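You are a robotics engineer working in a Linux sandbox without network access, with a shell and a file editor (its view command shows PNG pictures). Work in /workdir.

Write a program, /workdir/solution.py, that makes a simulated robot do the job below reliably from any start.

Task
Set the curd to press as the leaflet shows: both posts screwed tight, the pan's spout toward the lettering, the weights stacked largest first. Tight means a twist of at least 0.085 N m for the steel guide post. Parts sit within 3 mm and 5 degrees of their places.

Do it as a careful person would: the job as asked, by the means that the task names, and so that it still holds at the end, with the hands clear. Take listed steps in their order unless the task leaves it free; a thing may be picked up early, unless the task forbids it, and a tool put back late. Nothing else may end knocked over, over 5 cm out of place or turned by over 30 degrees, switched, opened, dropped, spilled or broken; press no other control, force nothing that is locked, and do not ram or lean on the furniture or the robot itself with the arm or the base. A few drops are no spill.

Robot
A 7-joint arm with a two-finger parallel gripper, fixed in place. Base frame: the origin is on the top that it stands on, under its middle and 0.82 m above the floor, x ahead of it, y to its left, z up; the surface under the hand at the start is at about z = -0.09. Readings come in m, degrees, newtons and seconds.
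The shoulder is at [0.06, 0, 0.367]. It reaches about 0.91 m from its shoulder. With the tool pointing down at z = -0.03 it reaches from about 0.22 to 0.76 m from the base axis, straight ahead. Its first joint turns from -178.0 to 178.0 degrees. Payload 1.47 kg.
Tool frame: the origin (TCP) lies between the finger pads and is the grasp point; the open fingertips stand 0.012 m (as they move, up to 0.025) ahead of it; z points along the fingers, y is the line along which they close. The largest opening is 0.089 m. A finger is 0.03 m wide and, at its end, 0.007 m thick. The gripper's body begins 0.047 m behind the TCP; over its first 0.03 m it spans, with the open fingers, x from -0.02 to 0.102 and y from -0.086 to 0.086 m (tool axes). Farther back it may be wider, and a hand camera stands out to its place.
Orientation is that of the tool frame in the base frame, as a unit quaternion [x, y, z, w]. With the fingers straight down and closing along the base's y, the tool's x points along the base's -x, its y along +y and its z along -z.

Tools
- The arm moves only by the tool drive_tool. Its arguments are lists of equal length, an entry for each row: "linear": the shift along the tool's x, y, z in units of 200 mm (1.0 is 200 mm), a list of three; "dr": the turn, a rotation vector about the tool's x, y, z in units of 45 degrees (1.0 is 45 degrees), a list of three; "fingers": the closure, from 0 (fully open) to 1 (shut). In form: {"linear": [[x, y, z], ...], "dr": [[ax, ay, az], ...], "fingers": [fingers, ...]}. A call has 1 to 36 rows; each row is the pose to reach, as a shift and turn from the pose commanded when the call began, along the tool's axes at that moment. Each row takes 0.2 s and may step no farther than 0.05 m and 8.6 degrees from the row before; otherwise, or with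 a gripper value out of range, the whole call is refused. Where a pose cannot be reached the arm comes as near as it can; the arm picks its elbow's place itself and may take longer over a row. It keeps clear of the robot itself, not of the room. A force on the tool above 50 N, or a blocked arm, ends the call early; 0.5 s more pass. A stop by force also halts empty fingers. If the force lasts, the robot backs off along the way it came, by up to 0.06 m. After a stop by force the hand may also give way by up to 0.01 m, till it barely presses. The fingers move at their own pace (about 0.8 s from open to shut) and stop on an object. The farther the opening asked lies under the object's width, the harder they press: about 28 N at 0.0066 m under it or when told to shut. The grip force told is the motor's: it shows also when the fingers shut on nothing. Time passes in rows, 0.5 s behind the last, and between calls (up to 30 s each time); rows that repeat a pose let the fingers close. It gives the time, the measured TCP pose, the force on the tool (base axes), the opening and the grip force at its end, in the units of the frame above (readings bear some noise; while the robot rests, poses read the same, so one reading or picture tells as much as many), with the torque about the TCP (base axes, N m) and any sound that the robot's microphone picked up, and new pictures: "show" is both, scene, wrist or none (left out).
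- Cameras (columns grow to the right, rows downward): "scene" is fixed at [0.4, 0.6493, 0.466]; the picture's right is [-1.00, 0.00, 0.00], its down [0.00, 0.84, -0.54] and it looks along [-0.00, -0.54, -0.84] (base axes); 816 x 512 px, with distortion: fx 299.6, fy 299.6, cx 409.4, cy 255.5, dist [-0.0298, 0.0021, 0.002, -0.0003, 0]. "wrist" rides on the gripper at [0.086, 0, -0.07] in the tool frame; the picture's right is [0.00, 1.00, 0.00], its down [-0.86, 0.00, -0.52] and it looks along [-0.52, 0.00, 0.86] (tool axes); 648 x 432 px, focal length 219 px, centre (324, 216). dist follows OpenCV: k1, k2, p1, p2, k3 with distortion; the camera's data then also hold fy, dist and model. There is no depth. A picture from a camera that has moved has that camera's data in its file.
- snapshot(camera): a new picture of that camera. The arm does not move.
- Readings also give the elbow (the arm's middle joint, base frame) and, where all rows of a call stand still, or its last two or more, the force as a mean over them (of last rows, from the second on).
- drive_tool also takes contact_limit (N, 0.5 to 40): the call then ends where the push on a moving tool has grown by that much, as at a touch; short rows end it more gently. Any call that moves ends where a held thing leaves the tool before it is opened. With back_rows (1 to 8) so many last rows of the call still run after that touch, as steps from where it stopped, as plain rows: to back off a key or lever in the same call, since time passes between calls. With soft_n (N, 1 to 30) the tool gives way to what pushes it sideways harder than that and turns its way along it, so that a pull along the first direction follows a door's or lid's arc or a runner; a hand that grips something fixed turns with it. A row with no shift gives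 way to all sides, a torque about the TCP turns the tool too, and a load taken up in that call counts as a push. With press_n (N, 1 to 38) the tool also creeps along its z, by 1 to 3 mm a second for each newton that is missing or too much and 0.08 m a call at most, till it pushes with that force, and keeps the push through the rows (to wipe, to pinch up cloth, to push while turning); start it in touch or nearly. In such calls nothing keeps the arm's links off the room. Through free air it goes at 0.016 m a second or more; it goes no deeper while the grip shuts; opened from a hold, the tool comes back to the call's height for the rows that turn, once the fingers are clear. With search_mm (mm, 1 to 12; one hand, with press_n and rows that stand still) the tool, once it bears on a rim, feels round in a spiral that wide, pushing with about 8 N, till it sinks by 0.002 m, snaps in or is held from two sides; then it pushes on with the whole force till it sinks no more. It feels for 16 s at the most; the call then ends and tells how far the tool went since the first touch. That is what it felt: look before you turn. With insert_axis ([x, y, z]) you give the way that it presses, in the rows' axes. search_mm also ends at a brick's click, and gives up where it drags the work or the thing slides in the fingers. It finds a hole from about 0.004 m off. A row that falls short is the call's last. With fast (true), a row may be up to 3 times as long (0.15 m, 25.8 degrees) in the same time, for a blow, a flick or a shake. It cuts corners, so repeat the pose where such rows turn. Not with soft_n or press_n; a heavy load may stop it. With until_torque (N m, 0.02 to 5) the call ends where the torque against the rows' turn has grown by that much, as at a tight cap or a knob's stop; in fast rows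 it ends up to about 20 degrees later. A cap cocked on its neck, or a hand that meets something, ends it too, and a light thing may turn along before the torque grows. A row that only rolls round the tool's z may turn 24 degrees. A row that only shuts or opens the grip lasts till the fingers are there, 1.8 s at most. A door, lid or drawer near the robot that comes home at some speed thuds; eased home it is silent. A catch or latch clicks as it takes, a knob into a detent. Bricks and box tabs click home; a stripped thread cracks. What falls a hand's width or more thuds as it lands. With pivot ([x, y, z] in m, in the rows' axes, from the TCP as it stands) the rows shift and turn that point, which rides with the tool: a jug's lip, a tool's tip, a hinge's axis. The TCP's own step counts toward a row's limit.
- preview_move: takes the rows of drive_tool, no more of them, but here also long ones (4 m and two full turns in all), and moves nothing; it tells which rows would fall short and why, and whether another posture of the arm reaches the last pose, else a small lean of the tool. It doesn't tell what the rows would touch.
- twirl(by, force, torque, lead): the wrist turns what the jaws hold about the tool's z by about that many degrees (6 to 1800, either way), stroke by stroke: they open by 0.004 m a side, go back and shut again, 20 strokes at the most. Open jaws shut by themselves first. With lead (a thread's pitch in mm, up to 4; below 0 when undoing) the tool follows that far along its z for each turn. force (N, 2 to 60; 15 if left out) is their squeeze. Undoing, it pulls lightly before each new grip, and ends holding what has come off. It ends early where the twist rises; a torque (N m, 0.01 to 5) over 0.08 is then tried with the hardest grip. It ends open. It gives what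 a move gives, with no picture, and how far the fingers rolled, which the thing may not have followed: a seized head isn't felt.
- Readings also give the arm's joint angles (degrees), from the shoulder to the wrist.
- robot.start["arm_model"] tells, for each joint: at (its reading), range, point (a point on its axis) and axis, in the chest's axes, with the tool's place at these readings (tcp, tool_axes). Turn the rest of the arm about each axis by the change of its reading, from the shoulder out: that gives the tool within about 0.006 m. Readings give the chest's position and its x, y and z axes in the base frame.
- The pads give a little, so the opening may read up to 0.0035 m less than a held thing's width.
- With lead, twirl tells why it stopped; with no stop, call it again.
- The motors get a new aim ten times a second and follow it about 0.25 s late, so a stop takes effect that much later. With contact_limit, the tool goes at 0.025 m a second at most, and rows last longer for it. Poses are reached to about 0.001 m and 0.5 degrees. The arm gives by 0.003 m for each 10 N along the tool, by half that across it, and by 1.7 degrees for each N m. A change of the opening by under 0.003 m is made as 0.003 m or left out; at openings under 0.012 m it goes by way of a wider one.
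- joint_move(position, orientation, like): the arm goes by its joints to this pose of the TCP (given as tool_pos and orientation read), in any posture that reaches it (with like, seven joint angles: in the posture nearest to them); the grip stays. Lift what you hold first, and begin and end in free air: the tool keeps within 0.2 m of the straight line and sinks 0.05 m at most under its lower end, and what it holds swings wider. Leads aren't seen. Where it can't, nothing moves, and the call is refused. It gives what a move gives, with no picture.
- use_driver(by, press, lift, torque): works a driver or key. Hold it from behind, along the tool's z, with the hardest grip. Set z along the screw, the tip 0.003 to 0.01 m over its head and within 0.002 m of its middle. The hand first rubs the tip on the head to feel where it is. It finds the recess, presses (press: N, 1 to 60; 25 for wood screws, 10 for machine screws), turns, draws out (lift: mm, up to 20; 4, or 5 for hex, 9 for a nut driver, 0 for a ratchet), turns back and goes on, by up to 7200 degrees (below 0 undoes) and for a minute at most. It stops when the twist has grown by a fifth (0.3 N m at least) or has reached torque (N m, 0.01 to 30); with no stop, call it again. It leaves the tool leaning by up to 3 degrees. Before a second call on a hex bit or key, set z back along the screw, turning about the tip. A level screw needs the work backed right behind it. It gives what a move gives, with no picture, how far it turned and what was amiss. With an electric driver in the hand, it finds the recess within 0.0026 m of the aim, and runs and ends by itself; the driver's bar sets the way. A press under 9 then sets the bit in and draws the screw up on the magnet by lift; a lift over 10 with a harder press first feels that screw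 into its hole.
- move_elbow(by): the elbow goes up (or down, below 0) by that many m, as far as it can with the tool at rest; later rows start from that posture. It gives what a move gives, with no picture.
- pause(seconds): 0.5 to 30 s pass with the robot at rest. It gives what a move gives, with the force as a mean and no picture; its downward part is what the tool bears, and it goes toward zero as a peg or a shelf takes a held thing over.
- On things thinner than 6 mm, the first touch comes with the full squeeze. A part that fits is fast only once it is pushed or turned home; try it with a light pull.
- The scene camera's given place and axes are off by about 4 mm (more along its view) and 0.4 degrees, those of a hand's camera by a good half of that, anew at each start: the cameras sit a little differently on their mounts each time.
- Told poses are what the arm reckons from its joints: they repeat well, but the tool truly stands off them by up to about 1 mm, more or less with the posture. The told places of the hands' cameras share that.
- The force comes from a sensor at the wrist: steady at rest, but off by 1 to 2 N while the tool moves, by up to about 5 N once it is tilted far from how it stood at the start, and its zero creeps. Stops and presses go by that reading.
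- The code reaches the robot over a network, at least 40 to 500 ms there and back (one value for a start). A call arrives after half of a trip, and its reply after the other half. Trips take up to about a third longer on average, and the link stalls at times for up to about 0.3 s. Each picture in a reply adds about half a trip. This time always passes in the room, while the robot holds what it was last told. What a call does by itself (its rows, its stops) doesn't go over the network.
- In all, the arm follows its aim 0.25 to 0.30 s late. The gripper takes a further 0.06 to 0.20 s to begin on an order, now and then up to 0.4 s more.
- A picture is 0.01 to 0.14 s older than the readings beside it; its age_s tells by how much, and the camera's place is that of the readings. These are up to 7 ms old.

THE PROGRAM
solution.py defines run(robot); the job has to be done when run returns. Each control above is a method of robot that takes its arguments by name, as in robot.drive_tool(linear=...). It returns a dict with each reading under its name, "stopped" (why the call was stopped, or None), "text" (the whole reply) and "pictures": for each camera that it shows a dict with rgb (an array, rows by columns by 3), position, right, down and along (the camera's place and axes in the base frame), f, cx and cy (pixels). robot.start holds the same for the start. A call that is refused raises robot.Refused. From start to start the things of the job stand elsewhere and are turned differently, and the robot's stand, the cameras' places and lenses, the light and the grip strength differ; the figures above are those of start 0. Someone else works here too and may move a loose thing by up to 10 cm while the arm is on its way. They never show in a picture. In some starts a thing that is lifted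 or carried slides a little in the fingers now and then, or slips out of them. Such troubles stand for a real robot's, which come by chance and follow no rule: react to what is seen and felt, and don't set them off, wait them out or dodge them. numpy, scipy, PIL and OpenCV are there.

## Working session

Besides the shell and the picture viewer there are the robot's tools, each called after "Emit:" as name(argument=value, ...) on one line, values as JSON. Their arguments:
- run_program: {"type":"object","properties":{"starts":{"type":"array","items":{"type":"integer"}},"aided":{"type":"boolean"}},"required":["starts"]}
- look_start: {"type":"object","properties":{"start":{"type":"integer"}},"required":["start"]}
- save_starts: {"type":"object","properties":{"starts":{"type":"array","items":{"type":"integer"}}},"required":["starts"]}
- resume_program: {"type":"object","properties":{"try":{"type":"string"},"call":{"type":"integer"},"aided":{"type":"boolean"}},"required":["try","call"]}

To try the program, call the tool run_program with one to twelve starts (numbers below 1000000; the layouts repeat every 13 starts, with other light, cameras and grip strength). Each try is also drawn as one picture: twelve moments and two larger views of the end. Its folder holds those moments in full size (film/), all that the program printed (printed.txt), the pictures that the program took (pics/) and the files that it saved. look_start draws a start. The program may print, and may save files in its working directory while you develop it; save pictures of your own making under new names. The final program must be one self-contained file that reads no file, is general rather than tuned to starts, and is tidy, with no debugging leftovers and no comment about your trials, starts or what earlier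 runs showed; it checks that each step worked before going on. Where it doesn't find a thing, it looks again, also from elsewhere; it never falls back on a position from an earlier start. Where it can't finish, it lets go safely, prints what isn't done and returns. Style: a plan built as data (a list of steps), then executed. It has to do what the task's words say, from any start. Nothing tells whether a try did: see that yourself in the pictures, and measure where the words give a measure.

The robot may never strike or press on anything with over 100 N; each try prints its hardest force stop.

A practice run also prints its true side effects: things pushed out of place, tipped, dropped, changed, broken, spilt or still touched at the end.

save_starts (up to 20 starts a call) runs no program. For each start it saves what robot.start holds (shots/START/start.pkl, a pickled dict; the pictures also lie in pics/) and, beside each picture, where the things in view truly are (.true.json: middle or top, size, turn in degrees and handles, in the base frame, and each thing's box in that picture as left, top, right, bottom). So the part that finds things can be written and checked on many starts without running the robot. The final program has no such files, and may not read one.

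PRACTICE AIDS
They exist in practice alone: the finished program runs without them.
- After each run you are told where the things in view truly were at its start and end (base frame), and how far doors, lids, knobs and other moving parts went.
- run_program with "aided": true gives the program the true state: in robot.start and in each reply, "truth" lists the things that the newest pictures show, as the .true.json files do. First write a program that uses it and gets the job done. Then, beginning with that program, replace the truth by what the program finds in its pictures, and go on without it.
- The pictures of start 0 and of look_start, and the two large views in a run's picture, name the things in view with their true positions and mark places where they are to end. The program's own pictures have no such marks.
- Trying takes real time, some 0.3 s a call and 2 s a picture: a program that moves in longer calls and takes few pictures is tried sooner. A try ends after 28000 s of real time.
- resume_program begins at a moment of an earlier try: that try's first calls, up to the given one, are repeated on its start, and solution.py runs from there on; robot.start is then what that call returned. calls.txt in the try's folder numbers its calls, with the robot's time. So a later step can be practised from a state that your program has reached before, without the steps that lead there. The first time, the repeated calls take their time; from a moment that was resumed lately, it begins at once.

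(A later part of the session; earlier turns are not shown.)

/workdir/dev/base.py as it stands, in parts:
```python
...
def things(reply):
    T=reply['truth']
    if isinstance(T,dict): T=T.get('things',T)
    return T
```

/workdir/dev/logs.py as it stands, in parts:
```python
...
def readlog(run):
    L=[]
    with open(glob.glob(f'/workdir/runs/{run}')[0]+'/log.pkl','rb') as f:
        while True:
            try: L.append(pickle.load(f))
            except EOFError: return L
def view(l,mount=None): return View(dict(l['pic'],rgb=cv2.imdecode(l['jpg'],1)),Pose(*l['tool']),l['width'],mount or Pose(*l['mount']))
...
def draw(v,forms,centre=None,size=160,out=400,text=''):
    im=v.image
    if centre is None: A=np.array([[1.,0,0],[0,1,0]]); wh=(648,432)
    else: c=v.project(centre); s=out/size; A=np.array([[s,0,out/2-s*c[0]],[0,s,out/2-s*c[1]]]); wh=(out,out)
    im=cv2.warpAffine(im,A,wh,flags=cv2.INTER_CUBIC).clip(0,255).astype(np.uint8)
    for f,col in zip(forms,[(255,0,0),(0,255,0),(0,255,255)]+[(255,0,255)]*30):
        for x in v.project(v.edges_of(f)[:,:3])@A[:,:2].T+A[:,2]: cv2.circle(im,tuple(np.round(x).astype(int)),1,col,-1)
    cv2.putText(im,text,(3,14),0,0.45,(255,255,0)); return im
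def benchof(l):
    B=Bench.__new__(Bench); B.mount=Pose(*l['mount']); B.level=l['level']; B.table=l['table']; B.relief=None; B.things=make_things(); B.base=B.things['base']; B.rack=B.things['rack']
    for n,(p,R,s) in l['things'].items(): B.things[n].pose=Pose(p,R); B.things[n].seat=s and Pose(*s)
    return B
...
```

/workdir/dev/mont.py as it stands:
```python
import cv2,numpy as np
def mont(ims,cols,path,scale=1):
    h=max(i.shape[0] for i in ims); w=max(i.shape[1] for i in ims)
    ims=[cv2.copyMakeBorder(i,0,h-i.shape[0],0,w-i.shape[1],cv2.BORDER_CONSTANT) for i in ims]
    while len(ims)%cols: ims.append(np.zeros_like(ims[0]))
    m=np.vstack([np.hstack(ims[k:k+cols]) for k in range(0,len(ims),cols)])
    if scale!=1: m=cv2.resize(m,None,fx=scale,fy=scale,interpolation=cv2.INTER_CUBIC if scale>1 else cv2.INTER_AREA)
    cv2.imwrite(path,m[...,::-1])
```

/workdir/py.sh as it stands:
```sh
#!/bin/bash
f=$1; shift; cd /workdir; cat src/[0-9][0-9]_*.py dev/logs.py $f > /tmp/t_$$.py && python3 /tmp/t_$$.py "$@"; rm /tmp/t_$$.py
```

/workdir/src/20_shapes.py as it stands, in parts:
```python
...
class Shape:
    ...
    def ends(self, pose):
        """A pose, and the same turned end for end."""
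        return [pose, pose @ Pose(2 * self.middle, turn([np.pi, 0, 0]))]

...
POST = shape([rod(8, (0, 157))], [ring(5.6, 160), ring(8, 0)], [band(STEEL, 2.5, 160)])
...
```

```bash
cd /workdir && cat src/40_vision.py; cat dev/trace.py
```

```text
# ---------------------------------------------------------------- seeing

def camera_axes(picture):
    return Rotation.from_matrix(np.array([picture["right"], picture["down"], picture["along"]]).T).as_matrix()


def tint(rgb):
    logs = np.log(rgb + 4)
    return np.stack([logs[..., 0] - logs[..., 1], logs[..., 2] - logs[..., 1], logs[..., 1]], -1)


def likeness(tints, colour):
    """From 1 for the same colour to 0 for quite another."""
    return 1 / (1 + ((tints - np.float32(colour)) ** 2) @ np.float32([0.11 ** -2, 0.14 ** -2, 0.55 ** -2]))


class Grid:
    """The cells of a level square; columns run along x, rows along y."""

    def __init__(self, centre, half, cell):
        self.cell, self.size = cell, 2 * int(half / cell) + 1
        self.corner = centre[:2] - cell * (self.size // 2)

    def place(self, row, column, z):
        return np.r_[self.corner + self.cell * np.array([column, row]), z]

    def pixels(self, points):
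        return (points[..., :2] - self.corner) / self.cell


def sample(image, pixels, how=cv2.INTER_LINEAR):
    if not len(pixels):
        return np.zeros(pixels.shape[:-1] + image.shape[2:], image.dtype)
    grid = pixels.reshape(len(pixels), -1, 2).astype(np.float32)
    return cv2.remap(image, grid, None, how).reshape(pixels.shape[:-1] + image.shape[2:])


class View:
    """A picture from the hand's camera, with the hand itself masked out."""

    def __init__(self, picture, tool, width, mount):
        self.image = cv2.GaussianBlur(picture["rgb"].astype(np.float32), (0, 0), 0.6)
        self.told = Pose(tool.p, camera_axes(picture))
        self.focal, self.centre = picture["f"], np.array([picture["cx"], picture["cy"]]) - 0.5
        self.tool, self.mount = tool, mount
        self.free = np.ones(self.image.shape[:2], np.uint8)
        for solid in finger_solids(width) + HAND_BODY[:1]:
            self.paint(self.free, solid.at(tool), 1.5 * MM, 0)
        self.free[:3] = self.free[-3:] = self.free[:, :3] = self.free[:, -3:] = 0

    @property
    def camera(self):
        return self.told @ self.mount

    def project(self, points):
        local = self.camera.local(points)
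        return self.focal * local[..., :2] / np.maximum(local[..., 2:], 0.005) + self.centre

    def paint(self, mask, solid, margin, value):
        outline = self.project(Solid(solid.pose, solid.half + margin, solid.round).skin(0.03))
        cv2.fillConvexPoly(mask, cv2.convexHull(outline.astype(np.int32)), value)

    def without(self, solids):
        """The same view with these solids masked out."""
        view = copy(self)
        view.free = self.free.copy()
        for solid in solids:
            self.paint(view.free, solid, 6 * MM, 0)
        return view

    def shows(self, points, solids=()):
        seen = sample(self.free, self.project(points), cv2.INTER_NEAREST) > 0
        for solid in solids:
            seen &= ~solid.hides(points, self.camera.p)
        return seen

    def flatten(self, image, grid, z):
        """The image laid on the grid at height z, and how well each cell is seen."""
        camera = self.camera
        plane = np.c_[np.eye(3, 2) * grid.cell, grid.place(0, 0, z) - camera.p]
        warp = np.array([[self.focal, 0, self.centre[0]], [0, self.focal, self.centre[1]], [0, 0, 1]]) @ camera.R.T @ plane
        flat, free = (cv2.warpPerspective(layer, warp, (grid.size, grid.size), flags=how | cv2.WARP_INVERSE_MAP)
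                      for layer, how in ((image, cv2.INTER_LINEAR), (self.free, cv2.INTER_NEAREST)))
        x, y = np.float32(plane[:2, 2:] + grid.cell * np.arange(grid.size))
        ahead = np.float32(camera.R[:, 2])
        free = cv2.erode(free, None) * (ahead[0] * x + ahead[1] * y[:, None] + ahead[2] * np.float32(plane[2, 2]) > 0)
        return flat, free * np.float32(0.1) / (x ** 2 + y[:, None] ** 2 + np.float32(plane[2, 2] ** 2))

    def edges_of(self, form, others=()):
        """The edges of a placed shape that this picture should show."""
        edges = form.contour(self.camera.p)
        return edges[self.shows(edges[:, :3], form.solids + list(others))]

    def crossings(self, edges):
        pixels = self.project(edges[:, :3])
        along = unit(self.project(edges[:, :3] + 0.1 * MM * edges[:, 3:]) - pixels + 1e-9)
        return pixels, along, along[:, ::-1] * (1, -1)

    def match(self, edges, reach):
        """For model edges: the pixel offset to the picture's edge, its strength and its gradient in space."""
        pixels, along, across = self.crossings(edges)
        steps = np.arange(-reach - 1, reach + 1.01, 0.5)
        spots = pixels[:, None] + steps[:, None] * across[:, None]
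        profile = sum(sample(self.image, spots + k * along[:, None]) for k in (-1, 0, 1)) / 3
        slope = np.linalg.norm(profile[:, 2:] - profile[:, :-2], axis=-1)
        before, peak, after = slope[:, :-2], slope[:, 1:-1], slope[:, 2:]
        merit = np.sqrt(peak) * ((peak >= before) & (peak > after)) / (1 + (steps[2:-2] / reach) ** 2)
        best = np.arange(len(edges)), merit.argmax(1)
        bend = np.minimum(before[best] - 2 * peak[best] + after[best], -1e-6)
        offset = steps[2:-2][best[1]] + 0.25 * np.clip((before[best] - after[best]) / bend, -1, 1)
        strength = np.where(merit[best] > 0, peak[best] ** 2 / (peak[best] ** 2 + 5.0 ** 2), 0)
        local = self.camera.local(edges[:, :3])
        gradient = np.c_[across, -(across * local[:, :2]).sum(1) / local[:, 2]] * self.focal / local[:, 2:]
        return offset, strength, gradient @ self.camera.R.T

    def support(self, edges):
        """For model edges: near 1 where the picture has such an edge, near 0 on average elsewhere."""
        pixels, along, across = self.crossings(edges)
        over, beside = (((sample(self.image, pixels + 0.7 * way) - sample(self.image, pixels - 0.7 * way)) ** 2).sum(-1)
                        for way in (across, along))
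        return (over - beside) / (over + beside + 8.0 ** 2)


def fit(views, form, pose, spread, reaches, others=(), mount=None):
    """Move a shape onto the pictures' edges.

    Spread tells how far it may be off, along and about its own axes. A mount that is given is corrected too.
    """
    stiffness = np.r_[np.asarray(spread), [4 * MM] * 3, [0.4 * DEG] * 3] ** -2.0
    size, moved = 12 if mount else 6, np.zeros(12)
    for reach in reaches:
        normal, pull = np.diag(stiffness), -stiffness * moved
        placed = form.at(pose)
        for view in views:
            edges, camera = view.edges_of(placed, others), view.camera
            if len(edges):
                offset, strength, gradient = view.match(edges, reach)
                weight = 0.2 * strength / (1 + (offset / (0.25 * reach + 0.15)) ** 2) ** 2
                J = np.hstack([gradient @ pose.R, np.cross(edges[:, :3] - pose.p, gradient) @ pose.R,
                               -gradient @ camera.R, -np.cross(edges[:, :3] - camera.p, gradient) @ camera.R])
                normal += J.T @ (J * weight[:, None])
                pull += J.T @ (weight * offset)
        step = np.linalg.solve(normal[:size, :size], pull[:size])
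        moved[:size] += step
        pose = pose @ Pose(step[:3], turn(step[3:6]))
        if mount:
            mount.p, mount.R = mount.place(step[6:9]), mount.R @ turn(step[9:])
    return pose


def explore(views, form, pose, spread, judge, rounds, others=()):
    """Fit a shape from many starts about pose, closing in on the best. Returns the judge's mark and that pose."""
    draw, found = np.random.default_rng(0), []
    for k, count in enumerate(rounds):
        centres = [entry[1] for entry in found[:3]] or [pose]
        for n in range(count):
            offset = spread * draw.uniform(-2, 2, 6) * (draw.random(6) < 0.55) * 0.45 ** k
            start = centres[n % len(centres)] @ Pose(offset[:3], turn(offset[3:]))
            fitted = fit(views, form, start, 0.4 * spread, (8, 5, 3, 2), others)
            found.append((judge(fitted), fitted))
        found.sort(key=mark, reverse=True)
    return found[0]


def mark(entry):
    return entry[0]


def agreement(views, form, table, others=()):
    """How well a placed shape explains the pictures: by its edges, and by its colour."""
    support, weights = [[0.0] * 10], [[1.0] * 10]
    colours, kinds = np.unique(form.spots[:, 3:], axis=0, return_inverse=True)
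    alike, counts = np.zeros(len(colours)), np.ones(len(colours))
    for view in views:
        edges = view.edges_of(form, others)
        support.append(view.support(edges))
        weights.append(0.1 / ((edges[:, :3] - view.camera.p) ** 2).sum(1))
        seen = view.shows(form.spots[:, :3], form.solids + list(others))
        tints = tint(sample(view.image, view.project(form.spots[seen, :3]))) - table
        np.add.at(alike, kinds.ravel()[seen], likeness(tints, form.spots[seen, 3:]))
        np.add.at(counts, kinds.ravel()[seen], 1)
    edges = np.average(np.concatenate(support), weights=np.concatenate(weights))
    return edges, np.prod(alike / counts) ** (1 / len(colours))


class Scan:
    """Edge directions and colours of level slices through the scene, averaged over some views."""

    def __init__(self, views, grid, level, table):
        self.views, self.grid, self.level, self.table = views, grid, level, table
        self.images = [cv2.GaussianBlur(v.image, (0, 0), 0.4 * grid.cell * v.focal / (v.camera.p[2] - level))
                       for v in views]
        self.slices = {}

    def slice(self, height, colour=None):
        """The likeness to a colour or, without one, the doubled edge angle as two layers."""
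        key = round(height / (2 * MM)), colour
        if key not in self.slices:
            total, weight = 0, np.float32(0.15)
            for view, image in zip(self.views, self.images):
                flat, seen = view.flatten(image, self.grid, self.level + height)
                if colour:
                    layers = likeness(tint(flat) - self.table, colour)[None]
                else:
                    gx, gy = (cv2.Sobel(flat, -1, *way, scale=0.25) for way in ((1, 0), (0, 1)))
                    layers = np.stack([gy * gy - gx * gx, -2 * gx * gy]) @ np.ones(3, np.float32)
                    layers /= np.hypot(*layers) + 12 ** 2
                total, weight = total + layers * seen, weight + seen
            self.slices[key] = total / weight
        return self.slices[key]

    def candidates(self, form, count):
        """The likeliest poses of a shape that stands on the table."""
        grid, size = self.grid, self.grid.size
        edges = form.edges[np.abs(form.edges[:, 5]) < 0.45]
        edges = edges[::1 + len(edges) // 100]
        pad = int(max(form.radius, np.abs(form.spots[:, :2]).max() * 1.5) / grid.cell) + 2
        padded = {}

        def layers(row, colour=None):
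            whole = self.slice(row[2], colour)
            if id(whole) not in padded:
                padded[id(whole)] = np.pad(whole, ((0, 0), (pad, pad), (pad, pad)))
            i, j = pad + np.round(row[1::-1] / grid.cell).astype(int)
            return padded[id(whole)][:, i:i + size, j:j + size]

        best, best_yaw = np.zeros((2, size, size), np.float32)
        for yaw in np.linspace(0, form.symmetry, 1 + int(form.symmetry * form.radius / (2 * grid.cell)), endpoint=False):
            turned = Shape([], edges, form.spots).at(upright(np.zeros(3), yaw))
            lines = np.zeros_like(best)
            for row in turned.edges:
                double = 2 * np.arctan2(row[4], row[3])
                for layer, share in zip(layers(row), (np.cos(double), np.sin(double))):
                    cv2.scaleAdd(layer, share / len(edges), lines, lines)
            score = lines * sum(layers(row, tuple(row[3:]))[0] for row in turned.spots) ** 2
            best_yaw[score > best] = yaw
            best = np.maximum(best, score)
        peaks = np.argwhere((best == ndimage.maximum_filter(best, 9)) & (best > 0))
        peaks = peaks[np.argsort(-best[tuple(peaks.T)])[:count]]
        return [upright(grid.place(i, j, self.level), best_yaw[i, j]) for i, j in peaks]


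def find_table(views, centre, top):
    """The height below top at which the views' wood grain agrees best, and the wood's colour."""
    grid = Grid(centre, 0.55, 4 * MM)
    grains, woods = [], []
    for view in views:
        tints = tint(view.image)
        wood = (likeness(tints, (0.165, -0.33, 5.2)) > 0.35) & (view.free > 0)
        grain = cv2.GaussianBlur(tints[..., 2], (0, 0), 1.2) - cv2.GaussianBlur(tints[..., 2], (0, 0), 4)
        grains.append(np.tanh(grain / 0.01) * ndimage.binary_erosion(wood, iterations=3))
        woods.append(tints[wood])

    def accord(z):
        flats = np.array([np.prod([flat, seen > 0], axis=0) for flat, seen in
                          (view.flatten(grain, grid, z) for view, grain in zip(views, grains))])
        return (flats.sum(0) ** 2).sum() / ((flats ** 2).sum() + 1)

    rough = max(np.arange(top - 0.45, top, 6 * MM), key=accord)
    return max(rough + np.arange(-6, 7) * MM, key=accord), np.median(np.vstack(woods), axis=0)


class Relief:
    """Whatever else stands about: the low space through which no view sees the table or a known thing."""

    def __init__(self, views, grid, level, table, known):
        self.grid, self.level, self.step = grid, level, 0.01
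        masks = []
        for view in views:
            bare = (likeness(tint(view.image) - table, WOOD) > 0.45).astype(np.uint8)
            for solid in known:
                view.paint(bare, solid, 5 * MM, 1)
            masks.append(cv2.morphologyEx(bare, cv2.MORPH_CLOSE, np.ones((5, 5))))
        filled = np.zeros((18, grid.size, grid.size), bool)
        for k in range(13):
            flats = [view.flatten(mask, grid, level + k * self.step) for view, mask in zip(views, masks)]
            through = sum(flat * seen for flat, seen in flats)
            filled[k] = through == 0
            if k == 0:
                self.ground = grid.cell * ndimage.distance_transform_edt(through > 0.7 * sum(seen for _, seen in flats))
            filled[k] &= filled[k - 1] if k else ndimage.binary_opening(filled[0])
        inside, outside = (ndimage.distance_transform_edt(part, (self.step, grid.cell, grid.cell))
                           for part in (filled, ~filled))
        self.distances = outside - inside

    def distance(self, points):
        points = np.atleast_2d(points)
        layers = (points[:, 2] - self.level) / self.step
        near = ndimage.map_coordinates(self.distances, [layers, *self.grid.pixels(points).T[::-1]], order=1, mode="nearest")
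        return near + self.step * np.maximum(layers - len(self.distances), 0)

    def room(self, points):
        """How far the table is sure to reach round these points."""
        return sample(self.ground.astype(np.float32), self.grid.pixels(points))


def lettering(view, base, side):
    """How much the middle of a long side of the base is marked, compared with its ends; None if it is not in view."""
    x, z = np.meshgrid(np.arange(-90, 90.0), np.arange(6, 14.0))
    points = base.place(np.stack([x, np.full_like(x, 65 * side), z], -1) * MM)
    seen = view.shows(points.reshape(-1, 3), [s.at(base) for s in BASE.solids]).reshape(x.shape).all(0)
    middle, ends = seen & (np.abs(x[0]) < 36), seen & (np.abs(x[0]) > 46)
    if middle.sum() < 50 or ends.sum() < 40:
        return None
    shade = tint(sample(view.image, view.project(points)))[..., 2].mean(0)
    ripple = np.abs(shade - ndimage.gaussian_filter1d(shade, 4))
    return shade[middle].mean() - np.median(shade[ends]) + 4 * (np.median(ripple[middle]) - np.median(ripple[ends]))


# ---- dev tracing
import pickle, time as _time, sys as _sys
np.set_printoptions(precision=1, suppress=True, linewidth=200)
_LOG = []
_NAMES = {'base': 'cheese press base', 'pan': 'blue whey pan', 'curd': 'wrapped curd', 'hoop': 'perforated cheese hoop', 'follower': 'wooden follower', 'bar': 'pressing bar',
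          'large weight': 'large iron weight', 'medium weight': 'medium iron weight', 'small weight': 'small iron weight', 'first post': 'steel guide post', 'second post': 'steel guide post'}
_TRUTH = [[]]
def _err(thing, pose):
    c = [t for t in _TRUTH[0] if t['name'] == _NAMES.get(thing.name)]
    if not c: return ''
    h = thing.shape.edges[:, 2].max()
    mid = pose.place([0, -0.013 if thing.name == 'pan' else 0, h / 2])
    t = min(c, key=lambda t: np.linalg.norm(mid - t['centre']))
    s = f" err {(mid - t['centre']) / MM} lean {pose.lean / DEG:.1f}/{t['tilt']}"
    return s + (f" yaw {(pose.yaw / DEG - t['yaw'] + 180) % 360 - 180:.1f}" if thing.shape.symmetry else '')
def _where():
    f, out = _sys._getframe(2), []
    while f:
        if isinstance(f.f_locals.get('self'), Job) and f.f_code.co_name[0] not in '<_': out.append(f.f_code.co_name)
        f = f.f_back
    return '/'.join(out[:2][::-1])
_call = Hand.call
def _traced_call(self, control, aim=None, **a):
    try: ok = _call(self, control, aim, **a)
    except Trouble as e: print(f'   TROUBLE in {control} {_where()}: {e}'); raise
    r = self.reading
    miss = (self.pose.p - aim.p) / MM if aim else ''
    stop = (r['stopped'] or '')[:90]
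    print(f"   {r['time']:6.1f} {control[:5]} {_where()} p {self.pose.p / MM} miss {miss} F {r['force']} w {r['width'] / MM:.1f} g {r['grasp_force']}",
          '' if ok else 'NOT OK ' + (stop.replace('the force on the tool changed by as much as was asked; the commanded pose now lies', 'FORCE')[:70] or 'short'), f"rolled {r['fingers rolled']} Tz {r['ft_torque'][2]}" if control == 'twirl' else '', r.get('sound') or '', flush=True)
    extra = [k for k in r if k not in _KNOWN and not k.startswith('stopped')]
    if extra: print('      keys', {k: r[k] for k in extra})
    return ok
_KNOWN = {'stopped', 'text', 'time', 'tool_pos', 'orientation', 'force', 'ft_torque', 'width', 'grasp_force', 'joint angles', 'elbow', "joints allow a turn about the tool's z of", 'chest position', 'chest axes', 'pictures', 'truth', 'mean force', 'fingers rolled', 'strokes'}
Hand.call = _traced_call
def _look(self):
    reply = self.robot.snapshot(camera='wrist'); picture = reply['pictures']['wrist']; _new = reply.get('truth', []); _TRUTH[0] = _new + [t for t in _TRUTH[0] if 'overview' in _where() and t['name'] not in [n['name'] for n in _new]]
    b = self.bench
    _LOG.append(dict(where=_where(), time=self.reading['time'], jpg=cv2.imencode('.png', picture['rgb'])[1], pic={k: v for k, v in picture.items() if k != 'rgb'}, tool=(self.pose.p, self.pose.R), width=self.width,
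                     mount=(b.mount.p, b.mount.R), level=b.level, table=b.table, held=self.held and self.held.name, hold=self.held and (self.hold.p.copy(), self.hold.R), truth=_TRUTH[0],
                     lost={n: t.lost for n, t in b.things.items() if t.lost is not None}, things={n: (t.pose.p, t.pose.R, t.seat and (t.seat.p, t.seat.R)) for n, t in b.things.items() if t.pose}))
    with open('log.pkl', 'ab') as f: pickle.dump(_LOG[-1], f)
    _LOG[-1] = None
    print(f'   view {len(_LOG) - 1}')
    return View(picture, self.pose, self.width, b.mount)
Hand.look = _look
def _after(cls, name, report):
    inner = getattr(cls, name)
    def _outer(self, *a, **k):
        t0 = _time.process_time(); out = inner(self, *a, **k)
        try: text = report(self, out, *a, **k)
        except Exception as e: text = f'report failed {e!r}'
        if text is not None: print(f'  {name}: {text} [{_time.process_time() - t0:.1f}s]', flush=True)
        return out
    setattr(cls, name, _outer)
_after(Job, 'calibrate', lambda s, o, v: f"{len(v)} views mount {s.bench.mount.p / MM} {turn_of(s.bench.mount.R) / DEG * 10} level {s.bench.level / MM:.1f}" + _err(s.base, s.base.pose))
_after(Bench, 'search', lambda s, o, things, views, *a: '; '.join(f"{t.name} " + ('MISSING' if t in o else f"{s.merit(t, t.pose, views):.2f}" + (_err(t, t.pose) if len(things) == 1 else '')) for t in things))
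_after(Bench, 'seek', lambda s, o, t, v, *a: f"{t.name} {len(v)} views {o[0]:.2f} at {o[1].p / MM} leeway {o[2][4] / DEG:.0f}" + _err(t, o[1]))
_after(Job, 'inspect', lambda s, o, t, v: f"{t.name} {o}" + _err(t, t.pose))
_after(Bench, 'hollow', lambda s, o, v, p: f'{o:.2f} ({len(v)} views)')
_after(Job, 'sight', lambda s, o, t, v: f"{t.name} {o} {s.bench.merit(t, t.pose, v):.2f}" + _err(t, t.pose) if t.shape is POST else None)
_after(Bench, 'in_fingers', lambda s, o, t, h, v, w: f"{t.name} {o[0]:.2f} hold {o[1].p / MM} {o[1].R[:2, 2] / DEG}" + _err(t, v.tool @ o[1]) + ('' if close(o[1], h, 4, 3) else ' SLID'))
_after(Bench, 'follow_press', lambda s, o, v, st, h=(): 'NOT SEEN' if not o else f"{agreement(v, s.press().at(o), s.table, h)[0]:.2f}" + _err(s.base, o))
_after(Job, 'choose_grasp', lambda s, o, st: (lambda t: f"{t.name} r {s.arm.polar(t.pose.p)[1]:.3f} tilt {o.lean / DEG:.0f} at {o.p / MM} yaw {wrap((t.pose @ o).yaw - s.arm.polar(t.pose.p)[0]) / DEG:.0f}")(s.things[st.part]))
_after(Job, 'lower', lambda s, o, z, *a: f"{o} above {((s.hand.pose @ s.hand.hold).p[2] - z) / MM:.1f}")
_after(Job, 'seated', lambda s, o, st, v: (lambda t: f"{t.name} {o} " + (f"seat {t.seat.p / MM - (st.x, 0, st.z)} {agreement(v, t.form, s.bench.table, s.bench.solids(t))[0]:.2f}" if o else '') + _err(t, t.pose))(s.things[st.part]))
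_after(Job, 'attempt', lambda s, o, st: f"{st.action} {st.part} try {s.tries[st]} {'done' if st in s.done else 'NOT DONE'} t={s.hand.reading['time']:.0f}")
_after(Hand, 'route', lambda s, o, g, m: None if o or m > 0.01 else f'NONE margin {m}')
_lettering = lettering
def lettering(view, base, side):
    m = _lettering(view, base, side); print('  lettering', side, m and round(float(m), 3)); return m
import builtins as _b
def print(*a, **k):
    with open('trace.txt', 'a') as f: _b.print(*a, file=f)
    if str(a[0]).startswith(('Not done', 'survey')): _b.print(*a)
_run = run
def run(robot):
    try: _run(robot)
    except Exception:
        import traceback; print(traceback.format_exc()); _b.print('CRASH', traceback.format_exc()[-300:])
```

```bash
cd /workdir && cat dev/sum.sh dev/brief.sh; ls runs | grep 026; dev/sum.sh 026_start76 170 60
```

```text
#!/bin/bash
# sum.sh RUNPREFIX : notable events
for d in /workdir/runs/$1*; do echo "== $(basename $d)"; grep -E "SLID|TROUBLE|NOT DONE|NOT SEEN|seek|MISSING|seated: .* False|lower: False|^place|^tighten|NONE|Error|INJECT|[^l].* short $" $d/trace.txt | grep -v "leaflet MISSING" | sed 's/ \[[0-9.]*s\]$//; s/  */ /g' | cut -c1-${2:-150} | uniq | head -${3:-14}; done
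#!/bin/bash
# brief.sh RUN FROMPATTERN NTH LINES : condensed trace from the nth match on
awk -v n=${3:-1} "/$2/{c++} c>=n" /workdir/runs/$1/trace.txt | grep -vE "^   view|follow_press|overview|/(lower|align|carry) p.* g [0-9.]* *$|back_off|keys" | sed 's/  */ /g; s/ miss \[[^]]*\]//; s/ \[[0-9.]*s\]$//; s/ F \[[^]]*\]\(.*g [0-9.]* *\)$/\1/' | cut -c1-${5:-125} | awk '{k=$1" "$2; if(!(k==p && k ~ /in_fingers/ && $0 !~ /SLID/)) print; p=k}' | head -${4:-40}
026_start59
026_start62
026_start66
026_start70
026_start74
026_start75
026_start76
026_start77
== 026_start76
INJECT drop of first post from 77 mm at 0.07 m/s
 TROUBLE in drive_tool insert/carry: it slipped out of the fingers
place first post: it slipped out of the fingers
 attempt: place first post try 1 NOT DONE t=112
 seek: first post 4 views 0.72 at [475.6 359.1 -89.5] leeway 0 err [0.6 0.1 0.5] lean 0.0/0
 in_fingers: first post 0.55 hold [ -0.2 -1.3 153.4] [-0.1 0.4] err [ 0.8 -0.9 35.8] lean 0.3/0 SLID
 TROUBLE in drive_tool put_down/carry: it slipped out of the fingers
place first post: it slipped out of the fingers
 attempt: place first post try 2 NOT DONE t=159
 seek: first post 4 views 0.77 at [475.1 359.4 -89.5] leeway 0 err [ 0.1 -0.6 0.5] lean 0.0/0
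INJECT drop of second post from 80 mm at 0.08 m/s
 TROUBLE in drive_tool insert/carry: it slipped out of the fingers
place second post: it slipped out of the fingers
 attempt: place second post try 1 NOT DONE t=365
 seek: second post 4 views 0.53 at [499.5 412.1 -81.5] leeway 0 err [ 0.2 -0.4 0.5] lean 90.0/90
 in_fingers: second post 0.65 hold [ 72.1 0.2 105.1] [-41.7 -0.1] err [ 2.2 -3.4 -1.7] lean 69.0/113 SLID
 in_fingers: second post 0.68 hold [ 60.7 0.2 113.7] [-36.7 -0.1] err [ 2.9 -4.6 -1.1] lean 61.9/121 SLID
 in_fingers: second post 0.58 hold [ 58.2 0.3 118. ] [-36.7 -0.1] err [ 2.4 -5.4 -4.6] lean 62.0/122 SLID
 lower: False above 14.7
 lower: False above 15.3
 lower: False above 14.6
 lower: False above 13.9
 lower: False above 14.6
 lower: False above 14.7
place second post: a move ended early
 attempt: place second post try 2 NOT DONE t=566
 in_fingers: second post 0.26 hold [ -0.3 -1.9 134.9] [-13.8 0.9] err [ 13.5 -15.4 10.5] lean 65.8/165 SLID
 in_fingers: second post 0.19 hold [ 15.2 -0.2 147.2] [-19.5 1.2] err [ 18.4 10.7 -29.4] lean 6.0/116 SLID
 in_fingers: second post 0.08 hold [ 20.8 -0.8 145.3] [-22.5 0.9] err [ 19. 12.3 -29.5] lean 9.2/117 SLID
 in_fingers: second post 0.20 hold [ 19.8 0. 145.8] [-21.6 1.3] err [ 20. 11.4 -29.3] lean 8.3/117 SLID
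 in_fingers: second post 0.20 hold [ 20. -0.1 145.7] [-21.7 1.3] err [ 20. 11.5 -29.3] lean 8.4/117 SLID
 in_fingers: second post 0.19 hold [ 15.1 -0.2 147.3] [-19.4 1.2] err [ 18.4 10.6 -29.2] lean 6.0/117 SLID
 in_fingers: second post 0.20 hold [ 15.1 -0.2 147.3] [-19.4 1.2] err [ 18.4 10.6 -29.2] lean 5.9/117 SLID
 in_fingers: second post 0.09 hold [ 20.8 -5.6 145.2] [-23. 1.] err [ 15.7 15.7 -29.4] lean 9.8/117 SLID
 in_fingers: second post 0.19 hold [ 19.9 -0.1 145.7] [-21.6 1.3] err [ 19.9 11.5 -29.3] lean 8.3/117 SLID
 in_fingers: second post 0.19 hold [ 15.1 -0.2 147.3] [-19.4 1.2] err [ 18.4 10.6 -29.2] lean 6.0/117 SLID
 in_fingers: second post 0.20 hold [ 15.1 -0.2 147.3] [-19.4 1.2] err [ 18.4 10.6 -29.2] lean 6.0/117 SLID
 in_fingers: second post 0.19 hold [-49.1 -2. 125. ] [10.1 0.9] err [3.8 3.4 1.3] lean 24.0/117 SLID
place second post: it cannot be put down
 attempt: place second post try 3 NOT DONE t=640
 in_fingers: second post 0.14 hold [ 19.5 -1.3 150.7] [-20.8 1.9] err [ 19.4 10.9 -32.3] lean 7.5/118 SLID
 in_fingers: second post 0.12 hold [ 17.5 0.6 153. ] [-19.2 1.1] err [ 19.9 10.2 -34.7] lean 5.7/118 SLID
 in_fingers: second post 0.19 hold [ 20.3 -0.1 145.7] [-21.8 1.3] err [ 20. 10.9 -27.7] lean 8.5/118 SLID
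 in_fingers: second post 0.20 hold [ 20.3 -0.2 145.6] [-21.8 1.3] err [ 19.9 11. -27.6] lean 8.5/118 SLID
 in_fingers: second post 0.12 hold [ 20.1 -5.8 145. ] [-21.2 1.9] err [ 17.8 15.5 -26.9] lean 7.9/118 SLID
 in_fingers: second post 0.08 hold [ 20.7 -0.8 145.3] [-22.5 0.9] err [ 18.9 11.7 -27.5] lean 9.2/119 SLID
 in_fingers: second post 0.16 hold [ 14.9 -0.2 147.4] [-19.3 1.2] err [ 18.3 10. -27.5] lean 5.9/119 SLID
 in_fingers: second post 0.17 hold [ 15.1 -0.1 147.3] [-19.4 1.2] err [ 18.4 10. -27.5] lean 5.9/119 SLID
 in_fingers: second post 0.13 hold [ 20.5 0.1 145.5] [-22.4 1. ] err [ 19.4 10.9 -27.7] lean 9.1/119 SLID
 in_fingers: second post 0.11 hold [ 19.5 -1.3 150.7] [-20.8 1.9] err [ 19.5 10.9 -32.2] lean 7.5/119 SLID
 in_fingers: second post 0.10 hold [ 1.4 0.7 154.9] [-11.5 1. ] err [ 15.8 7.5 -31.3] lean 2.3/119 SLID
place second post: it cannot be put down
 attempt: place second post try 4 NOT DONE t=696
 in_fingers: second post 0.62 hold [ 7. -0.9 152.4] [-15.6 0.8] err [-10.7 -9.6 -6.7] lean 1.9/175 SLID
 seated: second post False err [-155.1 66. 4.3] lean 0.1/0
place second post: it does not sit right
 attempt: place second post try 5 NOT DONE t=726
 seek: second post 4 views 0.62 at [492.5 450.1 -81.4] leeway 0 err [-0.6 0.7 0.6] lean 90.0/90
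 in_fingers: second post 0.59 hold [ 56.2 -0.1 118.1] [-34.7 0.2] err [-3.8 -1.1 -1.6] lean 71.7/68 SLID
 in_fingers: second post 0.66 hold [ 49.6 0.5 123.5] [-32.5 -0.1] err [-3.1 -2.1 -3.7] lean 69.1/64 SLID
```

```bash
cd /workdir && grep -nE "hollow|inspect:|seek:|choose_grasp" runs/026_start76/trace.txt | cut -c1-170 | head -20; echo; grep -nE "hollow|inspect:|seek:" runs/026_start{59,66,74,75,77,70}/trace.txt | cut -c1-170
```

```text
49:  choose_grasp: first post r 0.587 tilt 0 at [  0.  -0. 142.] yaw -48 [0.6s]
83:  seek: first post 4 views 0.72 at [475.6 359.1 -89.5] leeway 0 err [0.6 0.1 0.5] lean 0.0/0 [12.5s]
84:  choose_grasp: first post r 0.549 tilt 0 at [  0.   0. 142.] yaw 4 [0.6s]
112:  seek: first post 4 views 0.77 at [475.1 359.4 -89.5] leeway 0 err [ 0.1 -0.6  0.5] lean 0.0/0 [11.7s]
113:  choose_grasp: first post r 0.549 tilt 0 at [ -0.   0. 142.] yaw 4 [0.5s]
163:  choose_grasp: second post r 0.578 tilt 0 at [  0.  -0. 142.] yaw 6 [0.6s]
198:  seek: second post 4 views 0.53 at [499.5 412.1 -81.5] leeway 0 err [ 0.2 -0.4  0.5] lean 90.0/90 [19.1s]
205:  hollow: -0.22 (2 views) [0.0s]
206:  hollow: -0.11 (2 views) [0.0s]
207:  inspect: second post True err [0.7 0.2 1.1] lean 89.9/90 [8.6s]
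208:  choose_grasp: second post r 0.679 tilt 68 at [ -0.  -22.5 117.1] yaw 55 [1.0s]
458:  seek: second post 4 views 0.62 at [492.5 450.1 -81.4] leeway 0 err [-0.6  0.7  0.6] lean 90.0/90 [8.6s]
463:  hollow: -0.09 (2 views) [0.0s]
464:  hollow: -0.78 (2 views) [0.0s]
465:  inspect: second post True err [-0.8  1.  -1. ] lean 88.5/90 [7.8s]
466:  choose_grasp: second post r 0.624 tilt 54 at [ -0.   23.6 125.2] yaw -19 [2.2s]
634:  seek: second post 4 views 0.64 at [576.2 333.  -81.3] leeway 0 err [ 0.3 -0.6  0.7] lean 90.0/90 [9.0s]
641:  hollow: 0.30 (2 views) [0.0s]
642:  hollow: -0.71 (2 views) [0.0s]
643:  inspect: second post True err [ 0.5 -0.4  0.9] lean 90.0/90 [6.8s]

runs/026_start59/trace.txt:75:  seek: first post 4 views 0.71 at [355.  422.5 -89.9] leeway 0 err [-1.   0.5  0.1] lean 0.0/0 [9.8s]
runs/026_start59/trace.txt:101:  seek: first post 4 views 0.73 at [354.3 422.2 -89.8] leeway 0 err [-0.7  0.3  0.2] lean 0.1/0 [9.3s]
runs/026_start59/trace.txt:187:  seek: second post 4 views 0.49 at [354.1 610.2 -85.7] leeway 6 err [ 0.5  0.1 -0.5] lean 87.7/90 [16.7s]
runs/026_start59/trace.txt:192:  hollow: -0.54 (2 views) [0.0s]
runs/026_start59/trace.txt:193:  hollow: -0.35 (2 views) [0.0s]
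runs/026_start59/trace.txt:194:  inspect: second post True err [-0.3 -1.1 -3.1] lean 86.9/90 [8.1s]
runs/026_start59/trace.txt:234:  seek: second post 4 views 0.53 at [626.5 358.6 -82. ] leeway 0 err [-1.9 -0.8  0. ] lean 90.0/90 [17.0s]
runs/026_start59/trace.txt:241:  hollow: 0.01 (2 views) [0.0s]
runs/026_start59/trace.txt:242:  hollow: -0.79 (2 views) [0.0s]
runs/026_start59/trace.txt:243:  inspect: second post True err [-4.5  2.1 -8.3] lean 89.8/90 [7.2s]
runs/026_start59/trace.txt:288:  seek: second post 4 views 0.53 at [646.9 471.1 -80.5] leeway 0 err [ 0.8 -1.3  1.4] lean 90.0/90 [17.4s]
runs/026_start59/trace.txt:291:  hollow: 0.00 (1 views) [0.0s]
runs/026_start59/trace.txt:292:  hollow: -0.44 (1 views) [0.0s]
runs/026_start59/trace.txt:293:  inspect: second post True err [ 1.4 -0.9 -3.9] lean 88.2/90 [7.0s]
runs/026_start66/trace.txt:78:  seek: first post 4 views 0.70 at [382.8 349.1 -89.3] leeway 0 err [-0.2  0.1  0.7] lean 0.0/0 [10.0s]
runs/026_start66/trace.txt:164:  seek: second post 4 views 0.80 at [412.2 320.1 -89.1] leeway 0 err [0.2 0.1 0.9] lean 0.0/0 [7.6s]
runs/026_start74/trace.txt:80:  seek: first post 4 views 0.61 at [550.4 562.3 -81. ] leeway 0 err [-0.4  0.5  1. ] lean 90.0/90 [10.5s]
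runs/026_start74/trace.txt:83:  hollow: 0.00 (1 views) [0.0s]
runs/026_start74/trace.txt:84:  hollow: 0.98 (1 views) [0.0s]
runs/026_start74/trace.txt:85:  inspect: first post True err [-0.3  0.4 -0.1] lean 88.9/90 [6.2s]
runs/026_start74/trace.txt:125:  seek: first post 4 views 0.54 at [443.1 556.2 -81.1] leeway 0 err [-0.9  0.4  0.9] lean 90.0/90 [18.7s]
runs/026_start74/trace.txt:132:  hollow: 0.19 (2 views) [0.0s]
runs/026_start74/trace.txt:133:  hollow: -0.46 (2 views) [0.0s]
runs/026_start74/trace.txt:134:  inspect: first post True err [-0.3  0.4  0.3] lean 89.7/90 [8.4s]
runs/026_start74/trace.txt:232:  seek: second post 4 views 0.60 at [294.5 535.6 -53.9] leeway 6 err [-0.4 -0.4  0.1] lean 0.1/0 [19.4s]
runs/026_start74/trace.txt:238:  inspect: second post True err [-0.6 -0.3  1.2] lean 0.0/0 [8.1s]
runs/026_start75/trace.txt:75:  seek: first post 4 views 0.63 at [321.3 391.4 -90.6] leeway 0 err [-0.7  0.4 -0.6] lean 0.0/0 [9.2s]
runs/026_start75/trace.txt:161:  seek: second post 4 views 0.64 at [205.  421.4 -54.6] leeway 3 err [ 0.   0.4 -0.6] lean 0.0/0 [8.9s]
runs/026_start75/trace.txt:168:  inspect: second post True err [-0.1  0.4 -0.8] lean 0.1/0 [8.2s]
runs/026_start77/trace.txt:80:  seek: first post 4 views 0.47 at [818.9 -45.4   5.7] leeway 6 err [ 0.8 -7.1 -1.4] lean 89.4/90 [18.2s]
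runs/026_start77/trace.txt:83:  hollow: 0.00 (1 views) [0.0s]
runs/026_start77/trace.txt:84:  hollow: -0.31 (1 views) [0.0s]
runs/026_start77/trace.txt:85:  inspect: first post True err [ 0.7 -8.2 -0.3] lean 87.3/90 [7.5s]
runs/026_start77/trace.txt:99:  seek: first post 4 views 0.44 at [817.8 -42.7   4.8] leeway 6 err [-2.6 -2.3 -0.3] lean 87.9/90 [22.3s]
runs/026_start77/trace.txt:102:  hollow: 0.00 (1 views) [0.0s]
runs/026_start77/trace.txt:103:  hollow: -0.03 (1 views) [0.0s]
runs/026_start77/trace.txt:104:  inspect: first post True err [ 1.2 -4.5  0.8] lean 86.7/90 [5.5s]
runs/026_start77/trace.txt:118:  seek: first post 4 views 0.46 at [818.3 -41.    3.1] leeway 0 err [ 0.4 -2.8 -0.3] lean 86.7/90 [21.4s]
runs/026_start77/trace.txt:121:  hollow: 0.00 (1 views) [0.0s]
runs/026_start77/trace.txt:122:  hollow: -0.03 (1 views) [0.0s]
runs/026_start77/trace.txt:123:  inspect: first post True err [-0.1 -3.8  3.5] lean 86.9/90 [5.5s]
runs/026_start77/trace.txt:137:  seek: first post 4 views 0.45 at [812.6 -47.4  12.6] leeway 6 err [-7.5 -7.3  2.2] lean 88.3/90 [22.4s]
runs/026_start77/trace.txt:140:  hollow: 0.00 (1 views) [0.0s]
runs/026_start77/trace.txt:141:  hollow: -0.20 (1 views) [0.0s]
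runs/026_start77/trace.txt:142:  inspect: first post True err [-0.2 -2.7 -6. ] lean 87.6/90 [6.5s]
runs/026_start77/trace.txt:156:  seek: first post 4 views 0.42 at [ 704.9 -166.4   17.8] leeway 6 err [-8.2 -7.5 13. ] lean 87.7/90 [20.2s]
runs/026_start77/trace.txt:159:  hollow: 0.00 (1 views) [0.0s]
runs/026_start77/trace.txt:160:  hollow: 0.00 (1 views) [0.0s]
runs/026_start77/trace.txt:161:  inspect: first post True err [ -3.  -11.7   5.4] lean 76.5/90 [6.1s]
runs/026_start70/trace.txt:76:  seek: first post 4 views 0.29 at [179.1 328.2 -76.5] leeway 6 err [  9.5 -14.6  -7. ] lean 6.5/14 [20.0s]
runs/026_start70/trace.txt:86:  seek: first post 8 views 0.44 at [-408.5  -79.7  -47.7] leeway 6 err [-529.2 -370.9  -56.7] lean 89.2/14 [34.7s]
runs/026_start70/trace.txt:92:  hollow: 0.00 (8 views) [0.0s]
runs/026_start70/trace.txt:93:  hollow: 0.00 (8 views) [0.0s]
runs/026_start70/trace.txt:94:  inspect: first post True err [-522.  -362.3  -53.8] lean 85.2/14 [61.1s]
```

```bash
cd /workdir && cat dev/logs.py | head -70; sed -n 196,208p runs/026_start76/trace.txt | cut -c1-150; sed -n 456,466p runs/026_start76/trace.txt | cut -c1-100
```

```text
import pickle,sys,glob,time
sys.path.insert(0,'/workdir/dev')
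from mont import mont
np.set_printoptions(precision=2,suppress=True,linewidth=190)
def readlog(run):
    L=[]
    with open(glob.glob(f'/workdir/runs/{run}')[0]+'/log.pkl','rb') as f:
        while True:
            try: L.append(pickle.load(f))
            except EOFError: return L
def view(l,mount=None): return View(dict(l['pic'],rgb=cv2.imdecode(l['jpg'],1)),Pose(*l['tool']),l['width'],mount or Pose(*l['mount']))
TH=make_things()
NAMES={'base':'cheese press base','pan':'blue whey pan','curd':'wrapped curd','hoop':'perforated cheese hoop','follower':'wooden follower','bar':'pressing bar','large weight':'large iron weight','medium weight':'medium iron weight','small weight':'small iron weight','first post':'steel guide post','second post':'steel guide post'}
def truepose(l,name,near=None):
    c=[t for t in l['truth'] if t['name']==NAMES[name]]
    if not c: return None
    t=min(c,key=lambda t:np.linalg.norm(np.array(t['centre'])-near)) if near is not None else c[0]
    P=upright(np.array(t['centre'])-TH[name].shape.edges[:,2].max()/2*UP,t['yaw']*DEG)
    return P@Pose(np.array([0,0.013,0])) if name=='pan' else P
def draw(v,forms,centre=None,size=160,out=400,text=''):
    im=v.image
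    if centre is None: A=np.array([[1.,0,0],[0,1,0]]); wh=(648,432)
    else: c=v.project(centre); s=out/size; A=np.array([[s,0,out/2-s*c[0]],[0,s,out/2-s*c[1]]]); wh=(out,out)
    im=cv2.warpAffine(im,A,wh,flags=cv2.INTER_CUBIC).clip(0,255).astype(np.uint8)
    for f,col in zip(forms,[(255,0,0),(0,255,0),(0,255,255)]+[(255,0,255)]*30):
        for x in v.project(v.edges_of(f)[:,:3])@A[:,:2].T+A[:,2]: cv2.circle(im,tuple(np.round(x).astype(int)),1,col,-1)
    cv2.putText(im,text,(3,14),0,0.45,(255,255,0)); return im
def benchof(l):
    B=Bench.__new__(Bench); B.mount=Pose(*l['mount']); B.level=l['level']; B.table=l['table']; B.relief=None; B.things=make_things(); B.base=B.things['base']; B.rack=B.things['rack']
    for n,(p,R,s) in l['things'].items(): B.things[n].pose=Pose(p,R); B.things[n].seat=s and Pose(*s)
    return B
class _Robot:
    start=pickle.load(open('/workdir/shots/0/start.pkl','rb'))
def jobof(L,i,relief=True):
    """A Job as it stood at view i (no robot)."""
    l=L[i]; J=Job(_Robot); B=benchof(l); J.bench=J.hand.bench=B; J.things=B.things; J.base=B.base; H=J.hand
    P=Pose(*l['tool']); q=J.arm.posture(P)
    H.reading=dict(tool_pos=P.p,orientation=Rotation.from_matrix(P.R).as_quat(),width=l['width'],stopped=None,grasp_force=20,**{'joint angles':np.degrees(q) if q is not None else None}); H.aim=P
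    if l['held']: H.held=B.things[l['held']]; H.hold=Pose(*l['hold'])
    for n,p in l.get('lost',{}).items(): B.things[n].lost=p
    if relief:
        k=[j for j,m in enumerate(L) if 'reach_for' in m['where']][0]; B0=benchof(L[k])
        V=[view(m,B.mount) for m in L[:k] if 'study' not in m['where'] and 'close' not in m['where'] and 'find_base' not in m['where']]
        B.relief=Relief(V,Grid(B0.base.pose.p,0.7,6*MM),B.level,B.table,B0.solids(*B0.all_of(LEAFLET)))
        B.first_views=[v.without(s for t in B0.things.values() if t.grip for s in t.form.solids) for v in V]
    return J
   view 46
  search: rack 0.75 [0.9s]
  seek: second post 4 views 0.53 at [499.5 412.1 -81.5] leeway 0 err [ 0.2 -0.4  0.5] lean 90.0/90 [19.1s]
    396.9 joint close_view/views_from p [509.6 405.7  11.3] miss [ 0.   0.2 -0. ] F [-0.4, -0.2, 0.1] w 88.4 g 0.1   
   view 47
    398.4 drive close_view/views_from p [509.9 405.8  36.7] miss [0.3 0.1 0.4] F [-0.4, -0.1, 0.1] w 88.4 g 0.0   
    402.6 joint close_view/views_from p [430.6 567.5  36.1] miss [-0.3 -0.2 -0.2] F [-0.3, 0.0, 0.4] w 88.4 g 0.0   
    404.3 drive close_view/views_from p [431.3 568.   11.4] miss [0.4 0.3 0.1] F [-0.2, -0.1, 0.5] w 88.4 g 0.1   
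   view 48
  hollow: -0.22 (2 views) [0.0s]
  hollow: -0.11 (2 views) [0.0s]
  inspect: second post True err [0.7 0.2 1.1] lean 89.9/90 [8.6s]
  choose_grasp: second post r 0.679 tilt 68 at [ -0.  -22.5 117.1] yaw 55 [1.0s]
   view 114
  search: rack 0.75 [1.5s]
  seek: second post 4 views 0.62 at [492.5 450.1 -81.4] leeway 0 err [-0.6  0.7  0.6] lean 90.0/90 [
    749.0 joint close_view/views_from p [498.8 460.3  11.1] miss [ 0.3 -0.3 -0.3] F [-0.8, -0.1, -0.
   view 115
    754.0 joint close_view/views_from p [304.2 302.8 140.1] miss [ 0.  -0.5  0.2] F [-0.8, 0.1, -0.1
   view 116
  hollow: -0.09 (2 views) [0.0s]
  hollow: -0.78 (2 views) [0.0s]
  inspect: second post True err [-0.8  1.  -1. ] lean 88.5/90 [7.8s]
  choose_grasp: second post r 0.624 tilt 54 at [ -0.   23.6 125.2] yaw -19 [2.2s]
```

```bash
cd /workdir && cat > /tmp/t1.py <<'E'
ims=[]
for run,idx in (('026_start76',(47,48,115,116)),):
    L=readlog(run)
    for i in idx:
        l=L[i]; v=view(l); B=benchof(l); P=B.things['second post'].pose
        for e in POST.ends(P):
            ims.append(draw(v,[],e.p,70,280,f'{i}'))
cv2.imwrite('/tmp/a.png',cv2.cvtColor(np.vstack([np.hstack(ims[:4]),np.hstack(ims[4:])]),cv2.COLOR_RGB2BGR))
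E
./py.sh /tmp/t1.py
```

```text
(no output)
```

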